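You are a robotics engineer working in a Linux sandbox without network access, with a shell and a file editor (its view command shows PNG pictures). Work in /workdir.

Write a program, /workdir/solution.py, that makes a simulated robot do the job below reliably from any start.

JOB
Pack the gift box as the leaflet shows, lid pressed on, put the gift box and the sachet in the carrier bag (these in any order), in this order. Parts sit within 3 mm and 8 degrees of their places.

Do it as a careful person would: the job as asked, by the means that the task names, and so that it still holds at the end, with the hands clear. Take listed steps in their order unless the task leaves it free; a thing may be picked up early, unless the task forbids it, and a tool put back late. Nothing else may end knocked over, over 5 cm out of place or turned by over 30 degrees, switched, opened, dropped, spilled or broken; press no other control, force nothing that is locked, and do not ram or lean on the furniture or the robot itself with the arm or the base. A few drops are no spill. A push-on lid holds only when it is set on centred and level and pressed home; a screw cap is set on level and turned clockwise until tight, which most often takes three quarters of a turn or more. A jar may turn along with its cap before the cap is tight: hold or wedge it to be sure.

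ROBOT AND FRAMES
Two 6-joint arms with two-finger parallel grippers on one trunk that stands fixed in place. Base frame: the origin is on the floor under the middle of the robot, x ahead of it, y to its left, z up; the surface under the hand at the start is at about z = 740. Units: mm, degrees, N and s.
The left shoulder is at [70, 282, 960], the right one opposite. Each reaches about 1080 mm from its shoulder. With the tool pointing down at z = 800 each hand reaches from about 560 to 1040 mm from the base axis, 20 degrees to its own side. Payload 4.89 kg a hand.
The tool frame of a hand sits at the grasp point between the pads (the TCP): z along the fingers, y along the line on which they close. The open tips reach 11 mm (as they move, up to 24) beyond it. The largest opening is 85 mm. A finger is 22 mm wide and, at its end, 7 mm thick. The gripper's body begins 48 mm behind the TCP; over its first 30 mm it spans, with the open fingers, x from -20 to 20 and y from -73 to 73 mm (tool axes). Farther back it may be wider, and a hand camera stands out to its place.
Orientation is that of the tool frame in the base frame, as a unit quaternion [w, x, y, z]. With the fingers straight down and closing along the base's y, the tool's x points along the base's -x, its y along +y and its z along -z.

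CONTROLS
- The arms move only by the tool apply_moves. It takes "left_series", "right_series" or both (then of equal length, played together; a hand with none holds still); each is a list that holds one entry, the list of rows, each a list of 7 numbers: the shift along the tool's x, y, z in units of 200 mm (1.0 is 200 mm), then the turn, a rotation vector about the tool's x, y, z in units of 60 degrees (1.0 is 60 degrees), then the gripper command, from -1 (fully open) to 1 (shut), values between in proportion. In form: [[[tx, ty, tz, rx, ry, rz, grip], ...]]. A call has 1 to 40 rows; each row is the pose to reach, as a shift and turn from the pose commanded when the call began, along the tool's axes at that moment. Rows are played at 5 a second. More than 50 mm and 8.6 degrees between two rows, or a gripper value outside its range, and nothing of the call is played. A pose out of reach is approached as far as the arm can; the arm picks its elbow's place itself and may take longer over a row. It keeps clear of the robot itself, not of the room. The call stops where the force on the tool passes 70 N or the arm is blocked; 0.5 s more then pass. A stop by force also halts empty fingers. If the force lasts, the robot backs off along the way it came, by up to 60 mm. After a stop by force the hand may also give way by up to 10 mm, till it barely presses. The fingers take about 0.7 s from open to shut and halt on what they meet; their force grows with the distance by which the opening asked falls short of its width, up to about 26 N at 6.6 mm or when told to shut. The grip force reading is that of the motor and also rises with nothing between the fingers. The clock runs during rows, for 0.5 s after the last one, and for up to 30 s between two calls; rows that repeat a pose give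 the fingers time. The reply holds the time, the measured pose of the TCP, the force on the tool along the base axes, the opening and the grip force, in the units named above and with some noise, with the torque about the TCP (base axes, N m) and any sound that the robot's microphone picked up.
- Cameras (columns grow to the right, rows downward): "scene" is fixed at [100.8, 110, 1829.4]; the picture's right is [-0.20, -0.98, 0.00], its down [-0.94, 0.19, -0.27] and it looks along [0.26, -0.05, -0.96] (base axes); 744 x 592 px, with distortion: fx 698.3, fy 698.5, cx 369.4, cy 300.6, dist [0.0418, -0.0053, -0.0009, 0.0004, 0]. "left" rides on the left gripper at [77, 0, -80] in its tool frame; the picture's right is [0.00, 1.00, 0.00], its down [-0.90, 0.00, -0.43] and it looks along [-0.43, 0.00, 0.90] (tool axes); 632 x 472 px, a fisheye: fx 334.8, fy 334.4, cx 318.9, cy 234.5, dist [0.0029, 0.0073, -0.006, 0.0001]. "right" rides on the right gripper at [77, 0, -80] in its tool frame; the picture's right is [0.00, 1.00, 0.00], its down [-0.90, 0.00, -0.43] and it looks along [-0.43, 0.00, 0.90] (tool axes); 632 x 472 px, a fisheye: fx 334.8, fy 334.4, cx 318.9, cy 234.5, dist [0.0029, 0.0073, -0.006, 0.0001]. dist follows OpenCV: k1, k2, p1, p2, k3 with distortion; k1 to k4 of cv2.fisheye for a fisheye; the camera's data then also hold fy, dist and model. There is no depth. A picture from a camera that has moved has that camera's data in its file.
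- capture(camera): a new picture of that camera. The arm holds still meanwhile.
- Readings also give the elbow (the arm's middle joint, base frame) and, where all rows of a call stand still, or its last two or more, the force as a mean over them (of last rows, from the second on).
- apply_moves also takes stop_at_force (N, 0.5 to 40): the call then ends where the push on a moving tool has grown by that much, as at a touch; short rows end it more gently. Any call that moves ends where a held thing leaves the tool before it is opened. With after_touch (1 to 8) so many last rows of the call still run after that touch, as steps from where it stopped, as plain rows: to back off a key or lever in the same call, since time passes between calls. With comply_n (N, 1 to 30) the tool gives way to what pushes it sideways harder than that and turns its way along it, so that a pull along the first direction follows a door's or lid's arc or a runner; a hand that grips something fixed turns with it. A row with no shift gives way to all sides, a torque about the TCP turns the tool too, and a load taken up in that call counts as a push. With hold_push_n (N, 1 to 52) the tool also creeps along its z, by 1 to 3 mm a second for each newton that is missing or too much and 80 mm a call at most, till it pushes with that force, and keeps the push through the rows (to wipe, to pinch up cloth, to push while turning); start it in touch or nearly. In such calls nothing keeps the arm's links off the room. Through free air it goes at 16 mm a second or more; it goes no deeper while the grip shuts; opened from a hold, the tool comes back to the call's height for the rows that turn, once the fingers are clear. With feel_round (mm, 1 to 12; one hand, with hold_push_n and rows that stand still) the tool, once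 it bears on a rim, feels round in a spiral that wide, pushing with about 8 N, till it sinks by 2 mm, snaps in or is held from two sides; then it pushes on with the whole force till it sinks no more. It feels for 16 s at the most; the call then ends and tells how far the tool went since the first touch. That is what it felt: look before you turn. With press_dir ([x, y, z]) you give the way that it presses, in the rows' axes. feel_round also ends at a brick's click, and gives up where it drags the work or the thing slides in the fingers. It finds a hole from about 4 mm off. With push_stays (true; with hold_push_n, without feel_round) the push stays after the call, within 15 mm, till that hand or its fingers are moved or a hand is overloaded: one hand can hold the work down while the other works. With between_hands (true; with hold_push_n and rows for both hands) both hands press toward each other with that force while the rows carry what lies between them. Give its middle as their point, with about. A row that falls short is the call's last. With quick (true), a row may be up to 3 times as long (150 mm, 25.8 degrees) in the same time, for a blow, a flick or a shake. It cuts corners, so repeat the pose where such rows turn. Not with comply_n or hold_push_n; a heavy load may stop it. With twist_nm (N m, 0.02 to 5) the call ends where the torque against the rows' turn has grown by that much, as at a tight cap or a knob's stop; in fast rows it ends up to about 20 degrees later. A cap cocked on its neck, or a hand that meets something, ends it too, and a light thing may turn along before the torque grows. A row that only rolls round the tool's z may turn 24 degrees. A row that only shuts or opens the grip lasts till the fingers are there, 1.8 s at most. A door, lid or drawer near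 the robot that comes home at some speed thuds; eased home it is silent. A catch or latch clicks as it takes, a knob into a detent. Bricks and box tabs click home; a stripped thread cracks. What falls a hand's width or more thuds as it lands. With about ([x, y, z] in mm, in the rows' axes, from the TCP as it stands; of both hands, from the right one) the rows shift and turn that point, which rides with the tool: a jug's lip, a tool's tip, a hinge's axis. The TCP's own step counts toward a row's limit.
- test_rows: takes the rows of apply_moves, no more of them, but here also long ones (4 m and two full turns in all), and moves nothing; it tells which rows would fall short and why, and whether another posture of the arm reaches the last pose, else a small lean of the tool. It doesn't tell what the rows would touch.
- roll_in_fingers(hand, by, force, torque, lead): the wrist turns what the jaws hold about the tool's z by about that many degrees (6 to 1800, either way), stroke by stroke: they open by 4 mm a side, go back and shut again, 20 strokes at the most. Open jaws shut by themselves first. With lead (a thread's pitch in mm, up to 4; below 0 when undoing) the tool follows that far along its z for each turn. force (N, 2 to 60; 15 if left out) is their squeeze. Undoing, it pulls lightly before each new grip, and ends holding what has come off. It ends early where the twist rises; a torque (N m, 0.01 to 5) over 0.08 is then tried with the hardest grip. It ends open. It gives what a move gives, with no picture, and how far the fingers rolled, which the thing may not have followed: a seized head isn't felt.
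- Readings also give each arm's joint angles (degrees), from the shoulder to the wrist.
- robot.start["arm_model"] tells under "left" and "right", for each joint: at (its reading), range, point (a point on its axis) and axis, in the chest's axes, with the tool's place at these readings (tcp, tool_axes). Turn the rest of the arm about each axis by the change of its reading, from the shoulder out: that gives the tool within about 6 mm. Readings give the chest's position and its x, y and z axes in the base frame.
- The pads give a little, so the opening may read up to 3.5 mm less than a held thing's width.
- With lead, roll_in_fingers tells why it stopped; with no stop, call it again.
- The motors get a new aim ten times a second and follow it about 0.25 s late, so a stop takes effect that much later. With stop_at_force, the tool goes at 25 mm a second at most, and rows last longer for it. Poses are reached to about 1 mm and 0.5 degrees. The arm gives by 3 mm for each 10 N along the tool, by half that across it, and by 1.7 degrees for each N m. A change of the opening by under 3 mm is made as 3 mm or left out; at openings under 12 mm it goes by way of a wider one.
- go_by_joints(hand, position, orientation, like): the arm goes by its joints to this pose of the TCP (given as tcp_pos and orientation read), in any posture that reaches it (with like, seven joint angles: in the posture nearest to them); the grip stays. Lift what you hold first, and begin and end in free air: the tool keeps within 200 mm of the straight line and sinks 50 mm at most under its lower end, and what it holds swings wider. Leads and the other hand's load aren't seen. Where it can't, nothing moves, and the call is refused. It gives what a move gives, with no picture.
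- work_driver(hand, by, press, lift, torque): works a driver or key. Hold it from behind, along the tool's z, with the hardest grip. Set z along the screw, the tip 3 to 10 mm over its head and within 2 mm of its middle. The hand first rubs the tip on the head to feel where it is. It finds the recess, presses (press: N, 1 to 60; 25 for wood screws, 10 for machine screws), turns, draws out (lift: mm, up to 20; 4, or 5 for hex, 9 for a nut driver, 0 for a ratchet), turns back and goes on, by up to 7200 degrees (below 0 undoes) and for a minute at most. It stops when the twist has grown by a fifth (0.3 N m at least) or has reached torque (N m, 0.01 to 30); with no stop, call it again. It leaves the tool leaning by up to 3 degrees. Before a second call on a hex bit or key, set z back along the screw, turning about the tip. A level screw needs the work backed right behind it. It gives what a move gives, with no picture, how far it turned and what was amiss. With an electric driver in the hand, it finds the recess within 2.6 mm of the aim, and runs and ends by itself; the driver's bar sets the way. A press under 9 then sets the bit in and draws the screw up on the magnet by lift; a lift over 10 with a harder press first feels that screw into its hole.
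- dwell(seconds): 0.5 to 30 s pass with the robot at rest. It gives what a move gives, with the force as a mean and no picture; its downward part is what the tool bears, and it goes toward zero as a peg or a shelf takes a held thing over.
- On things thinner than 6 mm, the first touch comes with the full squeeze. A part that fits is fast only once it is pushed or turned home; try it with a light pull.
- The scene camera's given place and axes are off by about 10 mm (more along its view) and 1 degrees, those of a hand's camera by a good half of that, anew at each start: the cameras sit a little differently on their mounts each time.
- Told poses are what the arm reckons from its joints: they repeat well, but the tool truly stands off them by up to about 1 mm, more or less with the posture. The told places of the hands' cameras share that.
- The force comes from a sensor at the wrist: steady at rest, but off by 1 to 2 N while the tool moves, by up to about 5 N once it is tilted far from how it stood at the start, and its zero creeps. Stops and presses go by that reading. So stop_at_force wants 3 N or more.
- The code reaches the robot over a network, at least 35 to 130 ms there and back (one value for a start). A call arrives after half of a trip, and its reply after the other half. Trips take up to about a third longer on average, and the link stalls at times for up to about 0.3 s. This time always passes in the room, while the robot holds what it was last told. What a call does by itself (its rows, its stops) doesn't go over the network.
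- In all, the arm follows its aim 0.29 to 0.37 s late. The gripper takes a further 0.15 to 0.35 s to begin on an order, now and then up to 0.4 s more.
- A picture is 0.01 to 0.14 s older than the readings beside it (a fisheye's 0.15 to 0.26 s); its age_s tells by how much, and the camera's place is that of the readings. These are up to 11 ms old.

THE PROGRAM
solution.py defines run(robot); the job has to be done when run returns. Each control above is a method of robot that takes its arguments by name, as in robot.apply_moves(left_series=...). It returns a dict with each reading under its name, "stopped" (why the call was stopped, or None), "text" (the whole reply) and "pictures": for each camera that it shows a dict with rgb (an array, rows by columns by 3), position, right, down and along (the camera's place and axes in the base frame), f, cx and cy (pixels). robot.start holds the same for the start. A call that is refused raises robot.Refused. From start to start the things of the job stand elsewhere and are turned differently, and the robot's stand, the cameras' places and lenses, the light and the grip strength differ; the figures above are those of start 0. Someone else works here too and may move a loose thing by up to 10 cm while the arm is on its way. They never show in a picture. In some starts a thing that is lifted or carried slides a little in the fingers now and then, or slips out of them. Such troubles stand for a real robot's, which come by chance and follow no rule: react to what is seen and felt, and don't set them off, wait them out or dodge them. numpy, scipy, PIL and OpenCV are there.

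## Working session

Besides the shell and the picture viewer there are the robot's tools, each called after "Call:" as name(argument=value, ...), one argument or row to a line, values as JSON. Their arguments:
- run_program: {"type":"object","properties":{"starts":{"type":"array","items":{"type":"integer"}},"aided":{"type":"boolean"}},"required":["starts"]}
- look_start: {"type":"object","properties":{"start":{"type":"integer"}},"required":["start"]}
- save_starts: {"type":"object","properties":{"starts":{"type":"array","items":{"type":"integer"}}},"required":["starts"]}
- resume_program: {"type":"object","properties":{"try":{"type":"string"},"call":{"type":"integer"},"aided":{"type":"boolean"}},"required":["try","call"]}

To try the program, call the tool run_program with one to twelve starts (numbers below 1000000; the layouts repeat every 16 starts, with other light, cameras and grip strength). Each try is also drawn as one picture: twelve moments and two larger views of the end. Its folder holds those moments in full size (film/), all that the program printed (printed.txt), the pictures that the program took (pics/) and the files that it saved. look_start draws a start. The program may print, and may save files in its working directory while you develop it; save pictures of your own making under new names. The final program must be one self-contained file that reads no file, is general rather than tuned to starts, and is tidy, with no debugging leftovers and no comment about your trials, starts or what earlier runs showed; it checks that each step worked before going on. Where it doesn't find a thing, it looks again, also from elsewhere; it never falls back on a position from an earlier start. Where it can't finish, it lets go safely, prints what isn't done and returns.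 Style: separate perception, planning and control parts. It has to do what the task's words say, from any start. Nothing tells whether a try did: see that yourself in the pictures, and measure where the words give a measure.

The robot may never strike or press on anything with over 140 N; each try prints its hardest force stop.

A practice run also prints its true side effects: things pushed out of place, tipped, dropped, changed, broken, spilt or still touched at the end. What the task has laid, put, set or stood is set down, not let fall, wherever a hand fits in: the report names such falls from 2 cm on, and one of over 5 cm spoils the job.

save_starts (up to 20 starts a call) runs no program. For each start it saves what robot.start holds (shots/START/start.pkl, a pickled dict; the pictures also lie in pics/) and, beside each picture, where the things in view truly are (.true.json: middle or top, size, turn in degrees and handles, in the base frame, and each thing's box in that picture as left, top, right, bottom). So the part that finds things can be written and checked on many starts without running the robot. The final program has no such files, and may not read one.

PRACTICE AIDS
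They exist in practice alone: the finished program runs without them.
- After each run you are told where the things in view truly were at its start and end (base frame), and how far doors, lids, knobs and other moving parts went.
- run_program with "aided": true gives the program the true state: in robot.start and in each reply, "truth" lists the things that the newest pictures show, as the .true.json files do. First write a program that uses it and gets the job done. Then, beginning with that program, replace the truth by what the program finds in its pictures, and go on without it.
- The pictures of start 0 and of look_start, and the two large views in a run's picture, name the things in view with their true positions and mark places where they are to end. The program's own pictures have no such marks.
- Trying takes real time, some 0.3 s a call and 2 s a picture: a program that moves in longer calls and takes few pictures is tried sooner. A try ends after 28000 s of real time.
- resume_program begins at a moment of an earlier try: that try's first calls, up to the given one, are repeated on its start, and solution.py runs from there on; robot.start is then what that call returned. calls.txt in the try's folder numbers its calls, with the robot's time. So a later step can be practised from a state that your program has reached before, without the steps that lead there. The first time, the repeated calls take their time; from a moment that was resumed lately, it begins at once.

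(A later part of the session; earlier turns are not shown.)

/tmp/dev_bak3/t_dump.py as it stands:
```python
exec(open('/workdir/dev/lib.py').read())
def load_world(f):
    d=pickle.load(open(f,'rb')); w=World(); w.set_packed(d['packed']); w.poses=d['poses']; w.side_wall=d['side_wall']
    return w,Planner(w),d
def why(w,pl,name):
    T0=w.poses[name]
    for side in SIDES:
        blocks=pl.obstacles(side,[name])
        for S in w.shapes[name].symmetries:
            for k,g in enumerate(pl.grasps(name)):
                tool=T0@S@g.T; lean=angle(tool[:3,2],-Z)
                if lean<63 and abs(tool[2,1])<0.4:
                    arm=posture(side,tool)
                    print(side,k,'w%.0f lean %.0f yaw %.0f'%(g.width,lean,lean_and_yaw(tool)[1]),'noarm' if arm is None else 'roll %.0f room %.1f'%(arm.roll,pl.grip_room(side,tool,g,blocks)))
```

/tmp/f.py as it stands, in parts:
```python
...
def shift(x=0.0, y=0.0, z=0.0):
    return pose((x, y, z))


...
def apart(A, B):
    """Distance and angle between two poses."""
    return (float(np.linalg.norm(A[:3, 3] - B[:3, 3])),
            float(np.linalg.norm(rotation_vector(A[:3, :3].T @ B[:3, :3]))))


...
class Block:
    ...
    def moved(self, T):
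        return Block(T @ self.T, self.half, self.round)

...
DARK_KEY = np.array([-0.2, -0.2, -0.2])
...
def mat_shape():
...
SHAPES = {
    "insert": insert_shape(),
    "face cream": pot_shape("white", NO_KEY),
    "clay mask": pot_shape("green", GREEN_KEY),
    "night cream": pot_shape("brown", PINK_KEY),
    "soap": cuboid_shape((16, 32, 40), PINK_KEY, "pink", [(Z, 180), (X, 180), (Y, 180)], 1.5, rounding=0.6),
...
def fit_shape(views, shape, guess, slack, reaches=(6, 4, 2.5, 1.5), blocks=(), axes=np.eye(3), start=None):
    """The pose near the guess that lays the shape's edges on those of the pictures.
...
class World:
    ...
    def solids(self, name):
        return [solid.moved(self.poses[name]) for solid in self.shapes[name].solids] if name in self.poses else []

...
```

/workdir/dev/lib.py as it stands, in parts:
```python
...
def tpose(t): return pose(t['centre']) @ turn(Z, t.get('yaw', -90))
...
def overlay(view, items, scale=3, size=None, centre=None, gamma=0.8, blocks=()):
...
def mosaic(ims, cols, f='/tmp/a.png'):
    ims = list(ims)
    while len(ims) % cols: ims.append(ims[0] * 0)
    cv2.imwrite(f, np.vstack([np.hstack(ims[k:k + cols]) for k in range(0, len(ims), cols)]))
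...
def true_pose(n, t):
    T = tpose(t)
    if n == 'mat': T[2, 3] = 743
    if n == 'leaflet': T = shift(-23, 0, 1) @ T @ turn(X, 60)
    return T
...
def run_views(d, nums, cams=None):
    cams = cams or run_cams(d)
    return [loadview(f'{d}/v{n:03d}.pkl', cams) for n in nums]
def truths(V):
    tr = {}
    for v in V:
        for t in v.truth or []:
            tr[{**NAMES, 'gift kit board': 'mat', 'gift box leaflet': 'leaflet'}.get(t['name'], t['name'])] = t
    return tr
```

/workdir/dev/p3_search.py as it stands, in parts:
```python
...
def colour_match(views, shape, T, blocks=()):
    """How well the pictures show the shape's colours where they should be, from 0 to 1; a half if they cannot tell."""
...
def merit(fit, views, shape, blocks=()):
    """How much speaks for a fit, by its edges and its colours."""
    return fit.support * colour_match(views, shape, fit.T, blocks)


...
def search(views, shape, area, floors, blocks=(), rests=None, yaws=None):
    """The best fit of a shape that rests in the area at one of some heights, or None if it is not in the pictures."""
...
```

View /workdir/runs/037_start317/film.png

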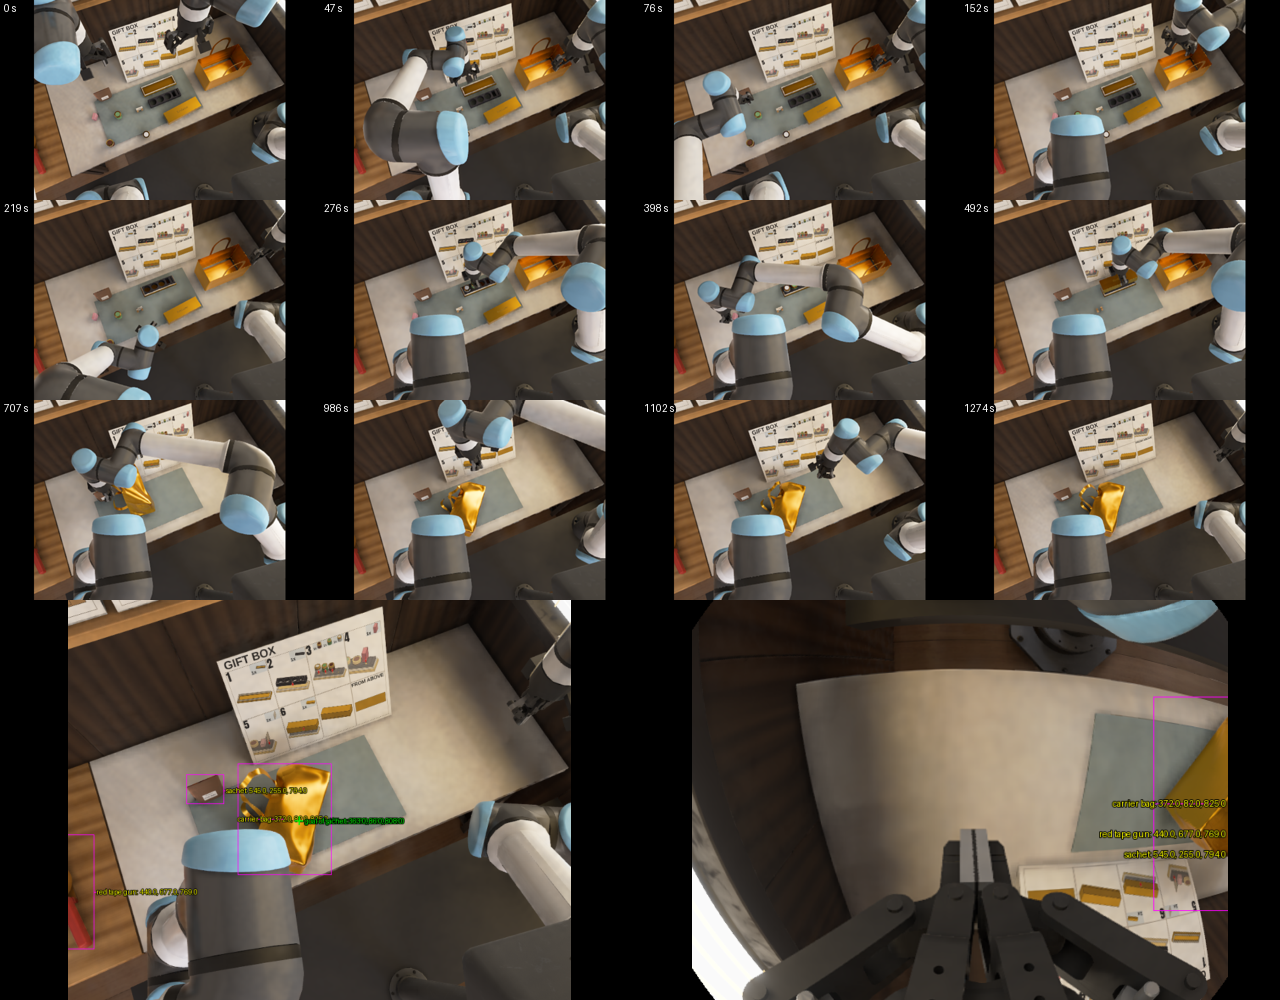

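```bash
cd /workdir; sed -n 445,500p runs/037_start317/log.txt | cut -c1-260; ls runs/037_start317/pics | sed -n '/^3[2-5].*png/p' | tr '\n' ' '
```

```text
TRUTH face cream [492.0, 36.0, 770.0] -> [492.0, 35.0, 795.0] 0
TRUTH clay mask [492.0, -6.0, 770.0] -> [492.0, -7.0, 795.0] 0
TRUTH night cream [493.0, -49.0, 770.0] -> [493.0, -49.0, 795.0] 0
TRUTH soap [492.0, -85.0, 770.0] -> [492.0, -85.0, 795.0] 0
TRUTH tag [492.0, -108.0, 770.0] -> [492.0, -108.0, 795.0] 0
#325 t573.5 right  [492.8, -30.8, 819.2] F [0.4, 0.1, -2.9] w 58.1 9.3  
box lifted, error [-0.41  0.    0.53 -0.    0.09  0.  ]
#327 t576.5 right  [342.3, -130.9, 898.6] F [0.3, 0.0, -3.1] w 58.1 9.8  
#328 capture right
box in hand [-0.75  0.02 -0.08 -0.07  0.37  0.08] s 0.59 98
bag newest 0.00 0
#330 t584.9 right  [433.5, -388.8, 981.0] F [0.2, -0.2, -2.5] w 58.1 9.9  
#331 capture right
box in hand [ 6.17 -0.53 -5.24 -0.55 -1.93 -0.62] s 0.58 70
#332 t587.4 right  [433.5, -395.8, 974.1] F [0.1, 0.2, -2.1] w 58.1 9.2  
#333 t596.2 right {'stop_at_force': 3.5} [434.0, -396.9, 813.3] F [0.0, -0.3, -2.1] M [0.01, -0.02, 0.03] w 58.1 9.6  
TRUTH box [433.0, -398.0, 774.0] -> [433.0, -396.0, 749.0] 0
TRUTH insert [433.0, -397.0, 780.0] -> [433.0, -395.0, 756.0] 0
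TRUTH face cream [433.0, -331.0, 783.0] -> [433.0, -329.0, 764.0] 0
TRUTH clay mask [433.0, -373.0, 787.0] -> [433.0, -371.0, 764.0] 0
TRUTH night cream [434.0, -415.0, 790.0] -> [434.0, -413.0, 764.0] 0
TRUTH soap [433.0, -451.0, 793.0] -> [434.0, -449.0, 764.0] 0
TRUTH tag [433.0, -472.0, 794.0] -> [434.0, -471.0, 764.0] 4
TRUTH lid [433.0, -397.0, 794.0] -> [434.0, -396.0, 770.0] 0
TRUTH bag [444.0, -389.0, 798.0] -> [447.0, -386.0, 797.0] None
#334 t598.5 right {'stop_at_force': 3.5} [434.5, -395.8, 788.9] F [-0.9, -0.4, 0.7] M [0.02, -0.09, 0.03] w 58.1 9.5 stopped in row 9 (right hand): the force on the tool changed by as much as was asked; the commanded pose now lies on the row's line, as far alo
box BAG short 4.8
#335 t599.9 right  [433.4, -395.5, 788.8] F [0.4, 0.0, 0.3] w 65.5 0.1  
#336 t601.8 right  [433.6, -396.3, 821.1] F [0.3, 0.1, 0.0] w 65.5 0.0  
#337 t604.5 right  [433.6, -396.4, 821.1] F [0.4, 0.1, 0.1] w 0.0 23.3  
#338 t609.2 right  [433.4, -397.2, 1010.3] F [0.0, -0.3, -2.7] w 0.0 23.5  
#340 t616.3 right  [433.8, -310.0, 1036.5] F [0.9, -0.4, -2.9] w 0.0 23.9  
#341 t619.4 right  [432.2, -293.2, 1042.1] F [0.6, -0.2, -3.2] w 0.0 24.1  
#342 capture right
#344 t621.0 right  [432.9, -219.2, 1005.5] F [0.8, -1.2, -3.3] w 0.0 23.1  
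#345 capture right
#347 t628.0 right  [433.6, -277.2, 1043.1] F [0.7, -0.2, -2.9] w 0.0 24.2  
#348 t631.1 right  [432.3, -288.7, 1052.2] F [0.7, 0.2, -2.8] w 0.0 24.1  
#349 capture right
bag refit 3 [np.float64(0.09), np.float64(0.09)] 456 col 0.50 moved [-4.04  2.02  0.02] err [ 31.8 -86.6 -82.5] tilt 0.0
proposals 19
#351 t639.2 right  [431.9, -422.3, 1100.1] F [0.6, 0.0, -2.4] w 0.0 23.4  
#352 t640.9 right  [432.1, -427.5, 1103.0] F [0.7, 0.1, -2.9] w 0.0 23.4  
#353 capture right
#355 t643.4 right  [431.0, -246.9, 1102.5] F [0.3, -0.7, -2.6] w 0.0 24.0  
#356 capture right
#358 t646.1 right  [431.7, -7.4, 1102.4] F [0.6, -0.4, -2.9] w 0.0 23.9  
#359 capture right
proposals 17
TROUBLE the bag is not in view w359.pkl 
===== put the box into the bag 1 recover
#361 t656.9 right  [418.1, -105.2, 966.5] F [0.0, -0.2, 0.4] w 0.0 24.0  
#362 t658.8 right  [415.9, -110.9, 958.9] F [-0.1, -0.1, 0.9] w 0.0 23.2  
#363 capture right
TRUTH box [389.0, -130.0, 782.0] -> [371.0, -29.0, 782.0] 97
TRUTH insert [395.0, -123.0, 781.0] -> [371.0, -20.0, 780.0] 103
326_right.png 339_right.png 342_right.png 346_right.png 353_right.png 358_right.png 
```

```bash
cd /workdir; python3 - <<'EOF'
exec(open('/workdir/dev/lib.py').read())
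d='runs/037_start317'
V=run_views(d,[328,331,342,345])
for v in V:
    print([(t['name'],t['centre'],t.get('size'),t.get('tilt')) for t in v.truth if t['name'] in('carrier bag','gold box lid')], v.tool[:3,3])
mosaic([v.rgb[...,::-1] for v in V],2)
EOF
sed -n 416,444p runs/037_start317/log.txt | cut -c1-200; grep -n "^3[23][0-9]" runs/037_start317/calls.txt | head -20 | cut -c1-200
```

```text
[('gold box lid', [341.0, -131.0, 880.0], [190.0, 58.0, 41.0], 0), ('carrier bag', [431.0, -372.0, 802.0], None, None)] [ 342.3 -130.9  898.6]
[('gold box lid', [433.0, -389.0, 962.0], [190.0, 58.0, 41.0], 1), ('carrier bag', [431.0, -372.0, 802.0], None, None)] [ 433.5 -388.8  981. ]
[('gold box lid', [438.0, -266.0, 901.0], [190.0, 58.0, 41.0], 5), ('carrier bag', [429.0, -268.0, 941.0], None, None)] [ 432.2 -293.2 1042.1]
[('gold box lid', [439.0, -214.0, 864.0], [190.0, 58.0, 41.0], 8), ('carrier bag', [430.0, -210.0, 903.0], None, None)] [ 432.9 -219.2 1005.5]
===== put the box into the bag 0 
#301 t524.0 right  [432.6, -291.5, 1043.1] F [1.0, -0.2, -0.2] w 0.0 21.6  
#302 capture right
#304 t525.6 right  [433.0, -219.9, 1005.1] F [1.3, -0.4, -0.9] w 0.0 22.3  
#305 capture right
#307 t532.8 right  [433.0, -276.6, 1044.6] F [0.0, 0.3, -0.6] w 0.0 21.6  
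#308 t535.9 right  [432.6, -288.8, 1051.2] F [0.3, 0.4, 0.5] w 0.0 21.6  
#309 capture right
bag refit 3 [np.float64(0.77), np.float64(0.74)] 451 col 0.83 moved [ 0.12 -0.15  0.08] err [1.9 0.4 0.5] tilt 0.0
box transfers 1 [('right', 0.8, True)]
#313 t543.4 right  [472.5, -146.3, 959.1] F [0.4, -0.5, 0.1] w 0.0 21.4  
#314 t549.7 right  [505.0, -30.7, 882.4] F [0.5, -0.6, 0.1] w 0.0 21.9  
#315 capture right
box refit 1 [np.float64(0.87), np.float64(0.87)] 222 col 1.02 moved [ 0.6  -0.25 -0.15] err [ 1.   0.2 16.3] tilt 0.0
box newest 0.88 222
#316 t552.1 right  [505.0, -30.7, 882.4] F [0.6, -0.7, -0.1] w 76.4 0.1  
#318 t559.0 right  [499.2, -31.0, 881.2] F [0.4, -0.4, -0.4] w 76.4 0.0  
#319 t565.5 right  [493.3, -31.0, 869.4] F [0.1, 0.6, 0.2] w 76.4 0.1  
#320 capture right
box refit 2 [np.float64(0.91), np.float64(0.9)] 362 col 0.99 moved [-0.06 -0.03 -0.1 ] err [ 0.9  0.1 16.2] tilt 0.0
box newest 0.92 140
#321 t567.5 right  [492.9, -30.9, 824.2] F [0.4, -0.2, 0.3] w 76.4 0.0  
#322 capture right
box refit 3 [np.float64(0.89), np.float64(0.88)] 502 col 0.96 moved [-0.04 -0.09 -0.13] err [ 0.9  0.1 16.1] tilt 0.0
box newest 0.85 140
#323 t570.3 right {'stop_at_force': 6} [492.9, -30.5, 794.7] F [0.0, -0.2, 0.0] M [0.03, 0.0, 0.01] w 76.4 0.1  
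#324 t571.8 right  [492.9, -30.5, 794.7] F [0.4, -0.3, -0.1] w 58.1 9.4  
TRUTH box [492.0, -31.0, 755.0] -> [492.0, -31.0, 780.0] 0
TRUTH insert [492.0, -30.0, 762.0] -> [492.0, -31.0, 787.0] 0
320:320 565.6 s capture
321:321 567.5 s apply_moves
322:322 567.5 s capture
323:323 570.3 s apply_moves
324:324 571.8 s apply_moves
325:325 573.5 s apply_moves
326:326 573.6 s test_rows
327:327 576.5 s apply_moves
328:328 576.6 s capture
329:329 578.2 s test_rows
330:330 584.9 s apply_moves
331:331 585.0 s capture
332:332 587.4 s apply_moves
333:333 596.2 s apply_moves
334:334 598.5 s apply_moves
335:335 599.9 s apply_moves
336:336 601.8 s apply_moves
337:337 604.5 s apply_moves
338:338 609.2 s apply_moves
339:339 609.4 s test_rows
```

View /tmp/a.png

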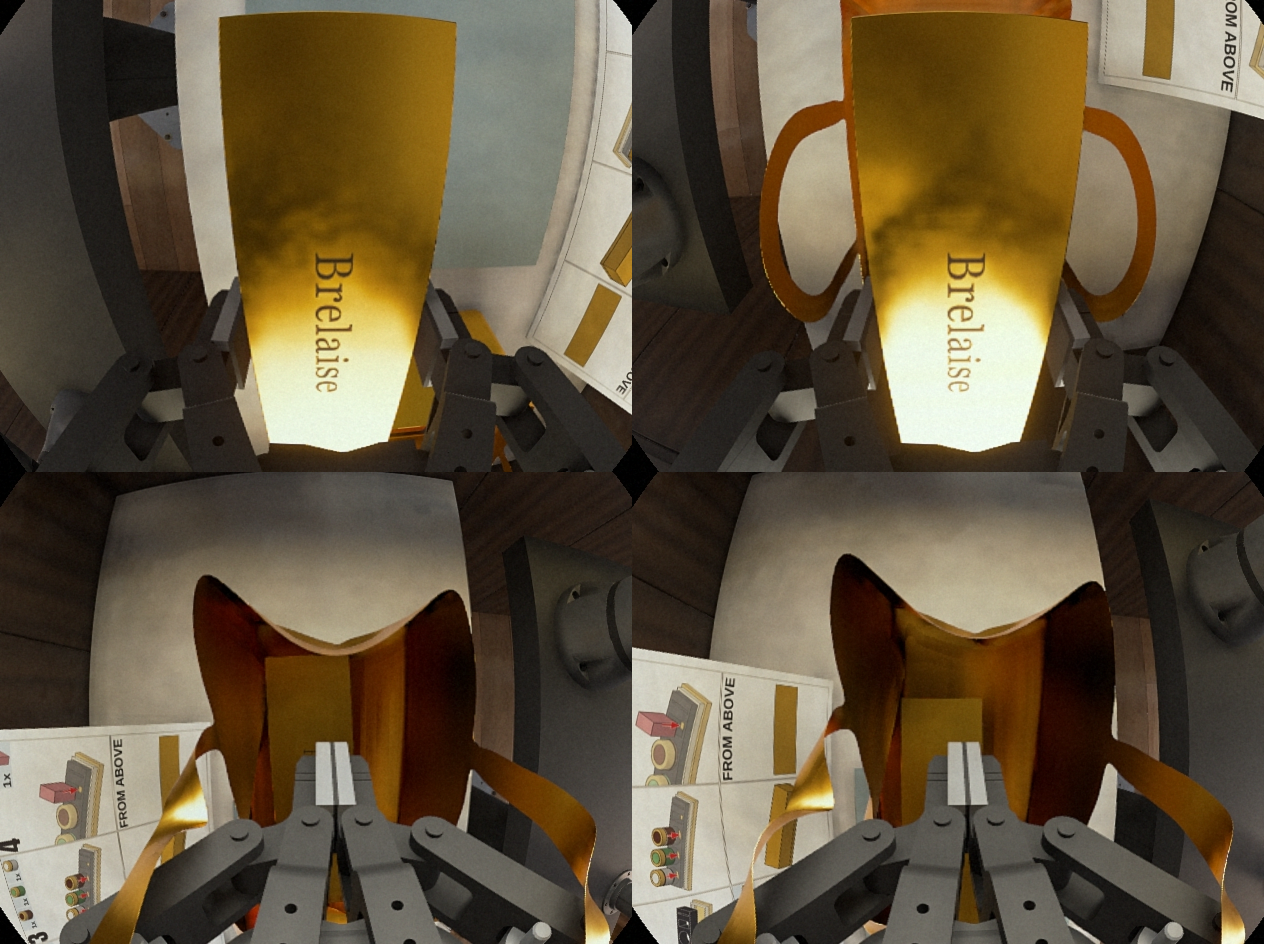

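```bash
cd /workdir; sed -n 1,135p runs/037_start315/log.txt | grep -v "^#.*capture\|^#[0-9]* t[0-9.]* [a-z]*  \[" | cut -c1-230; sed -n 698,745p runs/037_start315/log.txt | cut -c1-230
```

```text
===== find the things 0 
proposals 6
proposals 4
box refit 4 [np.float64(0.88)] 460 col 0.87 moved [-0.01 -0.    0.02] err [ 2.3  2.2 10.6] tilt 2.4
proposals 57
insert refit 4 [np.float64(0.92)] 909 col 1.01 moved [-0.01  0.    0.01] err [ 3.1  2.2 10.8] tilt 1.3
calibration starts 1 support 0.85
  again [ 0.01  0.05 -0.1   0.   -0.    0.  ] support 0.85
calibrated left [-0.5   0.83 10.54  0.08 -0.4   0.34] [0.] [1.22 1.23 1.32] [array([-0.4,  0. ,  0.4]), array([-0.1, -0.4, -0. ])]
mat fixture 0.55 [255.    57.53 742.09] -90.13104461947992 [-111.    -0.5   -8.9]
leaflet fixture 0.93 [ 597.79 -103.37  874.75] -90.04366382377947 [-21.2   0.6   1.8]
box refit 5 [np.float64(0.89), np.float64(0.75)] 851 col 0.88 moved [ 4.33 -1.79 -5.8 ] err [ 4.2 -2.2 -5.8] tilt 0.0
insert refit 5 [np.float64(0.89), np.float64(0.89)] 1598 col 0.97 moved [ 0.13 -0.41 -0.64] err [-0.2 -0.4 -0.2] tilt 0.0
proposals 43
lid refit 5 [np.float64(0.89), np.float64(0.59)] 604 col 0.92 moved [0. 0. 0.] err [-1.  -0.1  0.6] tilt 6.3
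rim 0 -131 upright 0.99
proposals 40
proposals 58
sachet refit 5 [np.float64(0.84), np.float64(0.6)] 390 col 0.97 moved [-0.    0.    0.01] err [-0.2 -0.5  0.4] tilt 0.4
proposals 13
proposals 32
clay mask refit 5 [np.float64(0.82), np.float64(0.47)] 515 col 0.99 moved [-0.05  0.01 -0.02] err [-0.1  1.1  1. ] tilt 14.7
proposals 17
proposals 30
night cream refit 5 [np.float64(0.78), np.float64(0.77)] 296 col 0.60 moved [-1.19 -0.24  1.16] err [ 0.1 -0.8 -0. ] tilt 90.0
proposals 38
soap refit 5 [np.float64(0.84), np.float64(0.61)] 659 col 0.93 moved [-0.   -0.01 -0.  ] err [-1.  -0.5  0.3] tilt 0.6
proposals 31
face cream refit 5 [np.float64(0.83), np.float64(0.82)] 579 col 0.88 moved [ 0.36  0.25 -0.53] err [0.3 0.2 0. ] tilt 0.0
proposals 37
proposals 71
tag refit 5 [np.float64(0.75), np.float64(0.73)] 592 col 0.91 moved [ 0.68 -0.21 -2.  ] err [ 0.1 -0.6  0.1] tilt 0.0
print lead -0.015 upright 1.00
calibration starts 1 support 0.95
  again [-0.    0.09 -0.09  0.01 -0.    0.02] support 0.95
calibrated right [ 3.54  7.46  4.87 -0.05 -0.05  0.09] [0.] [1.36 1.33 1.46] [array([-0.4,  0.1,  0.3]), array([-0.3, -0.2,  0. ])]
proposals 10
bag refit 3 [np.float64(0.84), np.float64(0.75)] 530 col 0.70 moved [-0.33 -0.16 -1.29] err [-1.4  0.7  0.7] tilt 0.0
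===== pack the insert 0 
insert transfers 4 [('right', 0.2, True), ('left', 0.2, True), ('right', 1.8, True), ('left', 1.7, True)]
insert refit 1 [np.float64(0.93), np.float64(0.92)] 350 col 0.99 moved [-0.09  0.2  -0.24] err [-0.5  0.3  0.1] tilt 0.0
insert newest 0.93 350
insert refit 2 [np.float64(0.93), np.float64(0.92)] 745 col 1.01 moved [ 0.1  -0.06  0.18] err [-0.3  0.3  0.3] tilt 0.0
insert newest 0.93 395
insert refit 3 [np.float64(0.92), np.float64(0.91)] 1099 col 1.00 moved [ 0.06 -0.05  0.01] err [-0.3  0.2  0.3] tilt 0.0
insert newest 0.90 352
#90 t178.3 right {'stop_at_force': 6} [360.9, -29.1, 782.6] F [1.1, 0.3, 0.2] M [-0.06, 0.16, 0.02] w 27.5 0.1  
TRUTH insert [361.0, -32.0, 758.0] -> [361.0, -32.0, 783.0] 0
insert lifted, error [ 0.35  0.    0.92 -0.    0.1   0.  ]
insert in hand [-0.5   0.03 -0.18  0.15 -0.68  0.04] s 0.76 306
box refit 1 [np.float64(0.95), np.float64(0.86)] 136 col 0.86 moved [ 1.32  3.46 -6.  ] err [ 1.   3.3 -6. ] tilt 0.0
box newest 0.86 137
insert in hand [ 0.43 -0.05 -0.09 -0.23  0.62 -0.08] s 0.63 307
box refit 2 [np.float64(0.86), np.float64(0.77)] 211 col 0.92 moved [-0.06  0.   -0.  ] err [ 1.   3.3 -6. ] tilt 0.0
box newest 0.54 75
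box around 0.59 76 (8.536656948248927, 0.06299386876218392)
TRUTH insert [455.0, -5.0, 776.0] -> [455.0, -4.0, 773.0] 2
TRUTH insert [455.0, -5.0, 773.0] -> [455.0, -5.0, 769.0] 5
#100 t192.2 right {'stop_at_force': 4.5} [455.0, -2.3, 793.8] F [0.3, 0.4, 1.6] M [0.05, 0.03, 0.0] w 6.7 29.8 stopped in row 4 (right hand): the force on the tool changed by as much as was asked; the commanded pose now lies on th
insert PECK 0 0 short 13.6
#101 t209.5 right {'hold_push_n': 6, 'feel_round': 4} [455.0, -3.0, 793.5] F [3.1, -0.2, 7.7] M [0.25, 0.06, -0.1] w 6.7 29.6  ['the right tool went since the first touch: [0.0, -1.1, -0.3]']
insert PECK felt round [ 0.2  -0.96 13.34]
TRUTH insert [455.0, -6.0, 769.0] -> [454.0, -7.0, 774.0] 2
insert in hand [-0.43  0.14 -0.4  -1.22 -0.59  0.05] s 0.71 306
===== pack the lid 0 
lid transfers 2 [('right', 0.4, True), ('left', 0.4, True)]
#453 t888.1 right  [217.2, -43.9, 877.6] F [-0.2, 0.6, -0.4] w 70.5 0.0  
#454 capture right
lid refit 1 [np.float64(0.94), np.float64(0.59)] 216 col 1.01 moved [-0.51 -0.29  0.12] err [-0.7  0.1  0.9] tilt 6.5
lid newest 0.94 216
#455 t890.0 right  [217.3, -43.9, 877.6] F [0.0, 0.5, -0.5] w 73.1 0.1  
#457 t895.5 right  [216.1, -56.8, 862.7] F [-0.2, 0.6, 0.5] w 73.1 0.1  
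#458 capture right
lid refit 2 [np.float64(0.92), np.float64(0.45)] 356 col 1.00 moved [ 0.17  0.17 -0.02] err [-0.5  0.3  0.9] tilt 5.9
lid newest 0.91 140
#459 t897.6 right  [222.0, -56.5, 817.9] F [0.0, 0.3, 0.1] w 73.1 0.1  
#460 capture right
lid refit 3 [np.float64(0.91), np.float64(0.51)] 496 col 1.00 moved [ 0.1   0.1  -0.04] err [-0.4  0.4  0.8] tilt 5.7
lid newest 0.90 140
#461 t900.6 right {'stop_at_force': 6} [225.4, -56.6, 788.3] F [0.3, 0.6, 0.7] M [-0.13, 0.01, 0.02] w 73.1 0.1  
#462 t902.1 right  [225.4, -56.6, 788.3] F [0.2, 0.5, 0.5] w 57.7 5.7  
TRUTH lid [230.0, -47.0, 766.0] -> [230.0, -47.0, 791.0] 6
#463 t903.8 right  [225.2, -56.4, 813.1] F [0.1, 0.7, -0.7] w 57.7 5.7  
lid lifted, error [-0.07  0.    0.24  0.    0.12  0.  ]
#465 t906.9 right  [394.1, -26.1, 862.3] F [0.1, 0.1, 0.1] w 57.7 5.8  
#466 capture right
lid in hand [-0.01 -0.06  0.68  0.02 -0.06  0.07] s 0.69 121
box refit 1 [np.float64(0.83), np.float64(0.78)] 42 col 0.73 moved [ 2.74  0.93 -0.04] err [ 4.6  0.7 -6. ] tilt 0.0
box newest 0.78 42
#467 t908.9 right  [432.6, -20.6, 840.6] F [0.1, 0.1, 0.0] w 57.7 5.7  
#468 capture right
lid in hand [ 0.02 -0.05  0.04  0.05  0.05 -0.01] s 0.68 121
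box refit 2 [np.float64(0.83), np.float64(0.79)] 42 col 0.73 moved [ 0.01 -0.   -0.  ] err [ 4.6  0.7 -6. ] tilt 0.0
box newest 0.00 0
#469 t911.0 right  [471.2, -16.7, 835.1] F [-0.1, 0.5, 0.3] w 57.7 5.8  
#470 t912.1 right  [471.9, -15.8, 835.0] F [-0.2, 0.4, 0.1] w 57.7 5.9  
#471 t916.1 right {'stop_at_force': 4.5} [472.2, -16.1, 806.6] F [0.1, 0.7, 0.3] M [-0.11, -0.04, 0.02] w 58.0 7.6 stopped in row 17 (right hand): the force on the tool changed by as much as was asked; the commanded pose now lies 
lid PECK 0 0 short 13.6
TRUTH box [467.0, -7.0, 755.0] -> [461.0, -7.0, 755.0] 0
TRUTH insert [467.0, -6.0, 762.0] -> [461.0, -6.0, 762.0] 0
TRUTH face cream [459.0, 59.0, 770.0] -> [452.0, 59.0, 770.0] 0
TRUTH clay mask [464.0, 18.0, 770.0] -> [457.0, 17.0, 770.0] 0
TRUTH night cream [469.0, -25.0, 770.0] -> [463.0, -25.0, 770.0] 0
TRUTH soap [473.0, -60.0, 770.0] -> [468.0, -60.0, 770.0] 0
TRUTH tag [477.0, -83.0, 770.0] -> [472.0, -83.0, 770.0] 0
TRUTH lid [471.0, -7.0, 785.0] -> [467.0, -6.0, 782.0] 5
#472 t933.4 right {'hold_push_n': 6, 'feel_round': 4} [468.6, -15.5, 801.2] F [0.1, 2.1, 5.1] M [-0.18, 0.11, 0.01] w 59.2 10.2  ['the right tool went since the first touch: [-3.7, 0.5, -4.9]']
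lid PECK felt round [-3.59  0.73  8.18]
#473 t935.3 right  [468.2, -15.8, 830.6] F [0.4, 0.5, -0.6] w 59.2 9.8  
#475 t938.0 right  [397.9, -25.3, 863.1] F [0.1, 0.4, 1.0] w 59.2 10.1  
#476 capture right
lid in hand [ 0.23  0.04 -3.33  0.02 -0.   -0.2 ] s 0.75 105
```

```bash
cd /workdir; grep -H "mat fixture" runs/03[0-7]_*/log.txt | sed 's/runs\///; s/\/log.txt:mat fixture//' | awk '{print $1,$2,$(NF-3),$(NF-2),$(NF-1),$NF}' | column -c 200; cat dev/t_first.py
```

```text
exec(open('/workdir/dev/t_dump.py').read())
import re
def first(d):
    L=open(d+'/log.txt').read().split('\n')
    N=[int(x.split()[0][1:]) for x in L if ' capture left' in x][:4]
    cam=Camera(); V=[loadview(d+'/v%03d.pkl'%n,cam) for n in N]
    if len(V)<4 or not V[0].truth: return None
    tr={}
    for v in V:
        for t in v.truth: tr.setdefault({**NAMES,'gift kit board':'mat'}.get(t['name'],t['name']),t)
    w=World(); balance_colours(cam,V,[(250, 600), (-100, 350)])
    try: w.find_mat(V)
    except Trouble: return 'BAD  no mat'
    out=[]; ok=True
    if 'mat' in tr:
        e=(w.poses['mat'][:3,3]-tr['mat']['centre'])[:2]; out.append(e.round()); ok&=np.abs(e).max()<40
    for n in ('box','insert'):
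        if not w.find(n,V,w.areas()): return 'BAD  no '+n
        e=w.poses[n][:3,3]-tr[n]['centre']; out.append(e.round()); ok&=np.abs(e).max()<30
    return ('ok   ' if ok else 'OFF  ')+' '.join(map(str,out))
part,parts=int(sys.argv[2]),int(sys.argv[3]); seen=set()
for d in sorted(glob.glob('/workdir/runs/'+sys.argv[1]))[::-1]:
    s=d.split('start')[1]
    if s in seen or not os.path.exists(d+'/v005.pkl'): continue
    seen.add(s)
    if len(seen)%parts==part:
        t0=time.time(); r=first(d)
        if r: print(r,d[-12:],round(time.time()-t0),flush=True)bash: column: command not found
```

```bash
cd /workdir; python3 - <<'EOF'
exec(open('/workdir/dev/lib.py').read())
d='runs/037_start315'
N=[int(l.split()[0][1:]) for l in open(d+'/log.txt') if ' capture ' in l][:5]
V=run_views(d,N); tr=truths(V); print(tr['mat'])
T=true_pose('mat',tr['mat']); W=shift(-111)@T
for X_ in (T,W):
    f=fit_shape(V,SHAPES['mat'],X_,[30,30,.5,.1,.1,3],(5,3,2,1.5)); print(f.T[:3,3],f.support,f.count,colour_match(V,SHAPES['mat'],f.T))
    f=fit_shape(V,SHAPES['mat'],X_,[30,30,.5,.1,.1,3],(25,14,7,3)); print(f.T[:3,3],f.support,f.count,colour_match(V,SHAPES['mat'],f.T))
mosaic([overlay(v,[(SHAPES['mat'],T),(SHAPES['mat'],W)],scale=1) for v in V],3)
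EOF
```

```text
{'name': 'gift kit board', 'centre': [366.0, 58.0, 751.0], 'size': [520.0, 260.0, 22.0], 'yaw': -90.0, 'tilt': 0, 'foot_top_z': [740.0, 762.0]}
[365.95  58.14 743.24] 0.5027208101034856 530 0.7638316684975769
[366.    58.58 743.32] 0.5157624196116216 530 0.7646225511858393
[255.59  58.07 742.83] 0.46900121955486 475 0.5297792539652908
[255.27  58.48 742.61] 0.47996028606252883 476 0.5300952882310269
```

View /tmp/a.png

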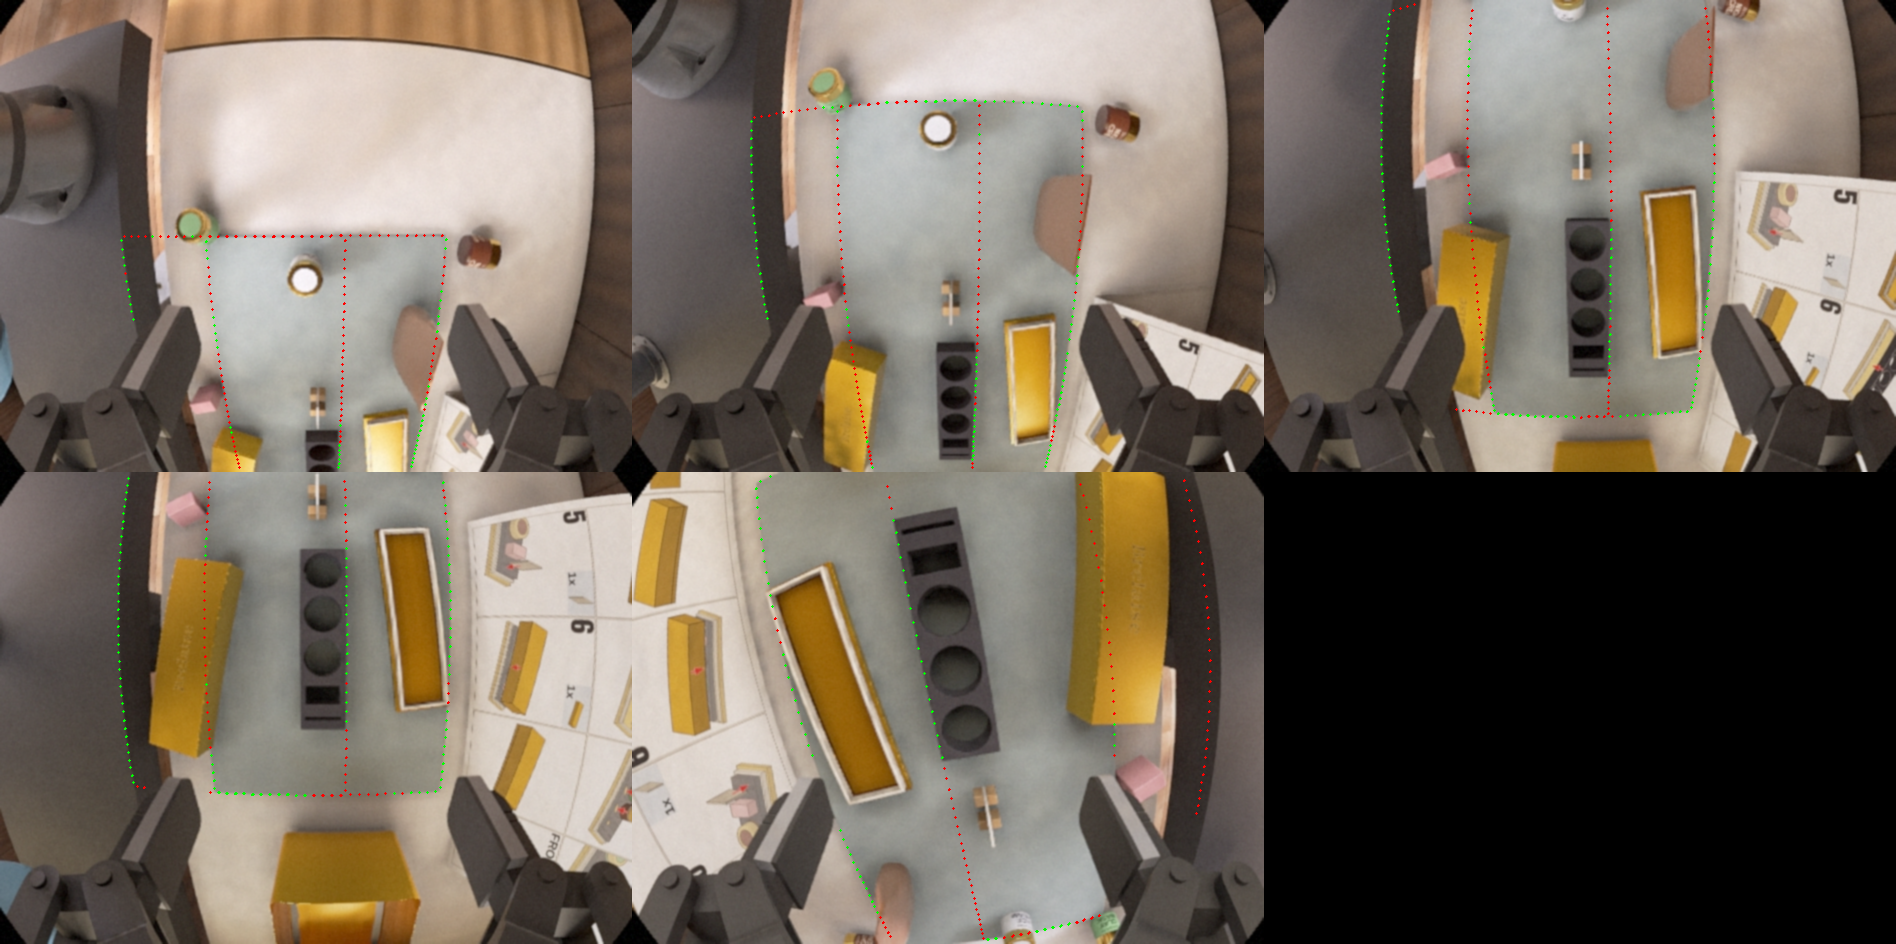

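```bash
cd /workdir; grep -H "mat fixture" runs/0[23][0-9]_*/log.txt | sed 's/runs\///; s/\/log.txt:mat fixture//; s/\[[^]]*\] [-0-9.]* //' | tr -s ' ' | awk '{printf "%s | ", $0} NR%4==0{print ""}' | tail -32; cat > dev/t_mat.py <<'EOF'
exec(open('/workdir/dev/t_dump.py').read())
KEYS={'dark':DARK_KEY,'hue':np.array([-1,.8,0.]),'hue2':np.array([-1.5,1.4,0.])}
part,parts=int(sys.argv[2]),int(sys.argv[3]); seen=set()
for d in sorted(glob.glob('/workdir/runs/'+sys.argv[1]))[::-1]:
    s=d.split('start')[1]
    if s in seen or not os.path.exists(d+'/v005.pkl') or 'calibrated left' not in open(d+'/log.txt').read(): continue
    seen.add(s)
    if len(seen)%parts!=part: continue
    N=[int(l.split()[0][1:]) for l in open(d+'/log.txt') if ' capture left' in l][:5]
    V=run_views(d,N); tr=truths(V)
    if 'mat' not in tr or 'box' not in tr: continue
    T=true_pose('mat',tr['mat']); out=[]
    B=[SHAPES[n].solids[0].moved(tpose(tr[n])) for n in ('box','insert')]
    for k,key in KEYS.items():
        sh=mat_shape(); sh.edges[:,15:18]=key
        true=fit_shape(V,sh,T,[30,30,.5,.1,.1,3],(25,14,7,3),B)
        F=[fit_shape(V,sh,shift(x,y)@T,[30,30,.5,.1,.1,3],(25,14,7,3),B) for x,y in [(x,0) for x in (-140,-105,-70,-35,35,70,105,140)]+[(0,y) for y in (-70,-35,35,70)]]
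        F=[f for f in F if apart(f.T,T)[0]>8]
        fs=max([f.support for f in F],default=0); fm=max([merit(f,V,sh,B) for f in F],default=0)
        out.append('%s %.2f/%.2f m %.2f/%.2f e%.0f'%(k,true.support,fs,merit(true,V,sh,B),fm,apart(true.T,T)[0]))
    print(d[-12:],*out,sep=' | ',flush=True)
EOF
(timeout 550 python3 dev/t_mat.py '03*' 0 2 > /tmp/m0.txt &  timeout 550 python3 dev/t_mat.py '03*' 1 2 > /tmp/m1.txt; wait); cat /tmp/m0.txt /tmp/m1.txt | wc -l; python3 - <<'EOF'
import re,numpy as np
L=open('/tmp/m0.txt').readlines()+open('/tmp/m1.txt').readlines()
for k in ('dark','hue','hue2'):
    A=np.array([list(map(float,re.search(r'\| %s (\S+)/(\S+) m (\S+)/(\S+) e(\d+)'%k,l).groups())) for l in L])
    print(k,'true',np.percentile(A[:,0],[0,5,50]),'ratio',np.percentile(A[:,0]/(A[:,1]+1e-3),[0,5,50]).round(2),'merit ratio',np.percentile(A[:,2]/(A[:,3]+1e-3),[0,5,50]).round(2),'err',A[:,4].max())
EOF
```

```text
021_start4 0.70 [-0.7 0.9 -8. ] | 021_start9 0.68 [ 0.6 1.3 -7.4] | 022_start3 0.65 [ 0.1 1.6 -7.9] | 023_start12 0.29 [-72.4 2.7 -8. ] | 
023_start2 0.76 [-0.3 0.5 -8. ] | 023_start3 0.65 [ 0.2 2. -8.3] | 023_start9 0.65 [ 0.9 1. -7.5] | 024_start12 0.62 [ 0.1 0.8 -7.7] | 
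024_start13 0.60 [ 0.1 1.4 -7.3] | 024_start2 0.74 [-0.6 0.7 -7.8] | 024_start9 0.67 [ 0.6 1.3 -7.4] | 025_start100 0.72 [-0.2 0.7 -7.8] | 
025_start101 0.59 [ 0.2 1.6 -7.5] | 025_start102 0.84 [ 0. 0.2 -7.5] | 025_start103 0.73 [ 0.4 0.6 -7.3] | 025_start96 0.73 [ 0.4 0.4 -7.5] | 
025_start97 0.71 [-1.2 1.8 -7.8] | 025_start98 0.75 [ 0.3 1. -7.8] | 025_start99 0.65 [-0.5 0.5 -7.9] | 026_start100 0.71 [-0.3 0.6 -7.8] | 
026_start101 0.59 [ 0.3 1.7 -7.5] | 026_start104 0.80 [ 0. 1.5 -8. ] | 026_start105 0.66 [ 1.1 1.6 -6.7] | 026_start106 0.83 [-0.1 1.4 -7.3] | 
026_start107 0.59 [ 0.1 -0.6 -7.4] | 026_start108 0.62 [ 0.6 1.5 -7.7] | 026_start109 0.57 [-0.2 1.7 -7.5] | 026_start110 0.66 [-0.4 0.7 -8. ] | 
026_start111 0.81 [-0.1 0.1 -8.1] | 026_start97 0.70 [-1.2 1.8 -8. ] | 027_start105 0.66 [ 1.2 1.4 -6.7] | 027_start108 0.57 [ 0.7 2.4 -7.7] | 
027_start110 0.65 [-0.4 0.6 -7.5] | 027_start112 0.75 [ 0.4 -0.9 -7.8] | 027_start113 0.67 [-1.1 0.8 -7.7] | 027_start114 0.76 [ 0.5 1.3 -7.4] | 
027_start115 0.61 [ 0.4 0.8 -7.9] | 027_start116 0.70 [-0.1 0.5 -7.8] | 027_start117 0.56 [ 1.1 1.2 -7.5] | 027_start118 0.81 [ 0.5 0.4 -7.5] | 
027_start119 0.67 [-1.3 1.1 -7.8] | 027_start120 0.82 [ 0.3 0.5 -7.7] | 028_start105 0.67 [ 1.2 1.5 -7. ] | 028_start112 0.75 [ 0.4 -0.9 -7.4] | 
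028_start121 0.65 [-0.2 0.6 -7.9] | 028_start122 0.82 [ 0.5 0.8 -7.4] | 028_start123 0.58 [ 1.5 0.7 -7.3] | 028_start124 0.57 [ 0. 0.5 -7.6] | 
028_start125 0.65 [-0.1 1.2 -7.3] | 028_start126 0.61 [-1. 0.9 -7.7] | 028_start127 0.85 [-0.1 0.5 -7.9] | 028_start128 0.74 [ 0.7 0.1 -7.7] | 
028_start129 0.66 [-0.8 0.4 -7.2] | 028_start130 0.78 [-0.4 -1. -6.9] | 029_start131 0.61 [ 0. -0.2 -7.6] | 029_start132 0.71 [-0.2 1. -7.8] | 
029_start133 0.59 [ 0. 1.5 -7.5] | 029_start134 0.78 [ 1.4 -0.4 -7.3] | 029_start135 0.72 [-0.4 0. -8.4] | 029_start136 0.79 [ 0.1 1. -7.9] | 
029_start137 0.64 [ 1.3 0.3 -7.1] | 029_start138 0.80 [ 0.8 0.9 -7.1] | 029_start139 0.66 [ 0.4 0.2 -7.8] | 029_start140 0.56 [-0.3 1.2 -7.7] | 
029_start141 0.57 [-0.2 0.7 -7.7] | 029_start142 0.63 [-0.1 1. -7.2] | 030_start140 0.56 [-0.1 1.2 -7.5] | 031_start143 0.80 [ 0.2 -0. -7.5] | 
031_start144 0.73 [ 0.2 0.5 -7.4] | 031_start145 0.69 [-0.5 0.5 -7.4] | 031_start146 0.74 [-0.2 0.8 -7.7] | 031_start147 0.60 [ 0.3 0.4 -7.6] | 
031_start149 0.60 [ 0.6 1.1 -7.2] | 031_start155 0.60 [ 1.3 0.5 -7.4] | 031_start157 0.58 [ 0. 0.3 -7.4] | 032_start148 0.72 [-1.4 0.3 -8.5] | 
032_start150 0.73 [ 0.3 -0.1 -7.6] | 032_start151 0.72 [-0.3 0.3 -7.1] | 032_start152 0.76 [ 0.8 0.1 -8. ] | 032_start153 0.72 [ 0.2 0.8 -7.7] | 
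032_start154 0.82 [-1. 1. -7.9] | 033_start160 0.71 [ 0.4 0.4 -7.4] | 033_start162 0.71 [-0.2 -0.1 -7.8] | 033_start163 0.66 [-0.4 1.1 -8.2] | 
033_start164 0.72 [ 0. 0.8 -7.9] | 033_start165 0.58 [-0. 1.1 -7.6] | 033_start166 0.83 [-0.8 -0.2 -7.9] | 033_start167 0.69 [ 0.2 0.4 -7.3] | 
033_start168 0.78 [ 0.6 0.6 -8.1] | 033_start169 0.70 [ 1.3 0.4 -7.2] | 033_start170 0.81 [-0.4 -0.4 -8.1] | 033_start171 0.60 [ 0.4 1. -7.8] | 
034_start172 0.57 [ 0.3 1.2 -7.5] | 034_start173 0.61 [-0.2 1.1 -7.4] | 034_start174 0.59 [-1.4 0.3 -7.6] | 034_start175 0.82 [-0.3 0.3 -8.1] | 
034_start176 0.68 [ 0.3 0.6 -7.9] | 034_start177 0.67 [-0.3 1.1 -7.9] | 034_start178 0.70 [-0.2 0. -7.2] | 034_start179 0.66 [-0.3 0.7 -7.7] | 
034_start180 0.73 [-0.4 0.6 -7.6] | 034_start181 0.55 [ 1.3 0.4 -7.6] | 034_start182 0.85 [-0.1 -0.4 -7.8] | 034_start183 0.71 [-1.1 1. -7.5] | 
036_start300 0.64 [ 0.1 0.9 -7.5] | 036_start301 0.56 [-0.3 0.7 -7.5] | 036_start302 0.62 [-0.1 0.4 -7.6] | 036_start303 0.72 [ 0.1 -0. -7.7] | 
036_start304 0.66 [ 1. 0.4 -7.8] | 036_start305 0.68 [-0.7 1.5 -7.4] | 036_start306 0.73 [-1.5 1.3 -8. ] | 036_start307 0.63 [-0.3 0.6 -7.8] | 
036_start308 0.70 [-0.1 0.6 -7.6] | 036_start309 0.56 [ 0. 1.1 -7.5] | 036_start310 0.77 [ 0.3 0. -7.9] | 036_start311 0.63 [-0.9 -0.3 -8. ] | 
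037_start312 0.75 [-0.2 0.3 -8.2] | 037_start313 0.71 [ 0.4 0.2 -7.7] | 037_start314 0.78 [-0.4 0.7 -7.5] | 037_start315 0.55 [-111. -0.5 -8.9] | 
037_start316 0.59 [ 0.2 0.8 -7.7] | 037_start317 0.59 [ 0.4 1.1 -7.3] | 037_start318 0.60 [-0.4 0.2 -7.6] | 037_start319 0.76 [ 0.3 -1. -7.5] | 
037_start320 0.69 [ 1.5 -0.1 -7.6] | 037_start321 0.70 [-0.9 1.4 -7.9] | 037_start322 0.71 [ 0.2 1.2 -7.3] | 037_start323 0.62 [ 0. 0.7 -8.1] | 
62
dark true [0.52   0.5605 0.685 ] ratio [1.12 1.17 1.32] merit ratio [1.15 1.24 1.45] err 2.0
hue true [0.53   0.5805 0.68  ] ratio [1.19 1.21 1.33] merit ratio [1.22 1.24 1.42] err 2.0
hue2 true [0.53 0.59 0.67] ratio [1.1  1.19 1.31] merit ratio [1.21 1.26 1.42] err 2.0
```

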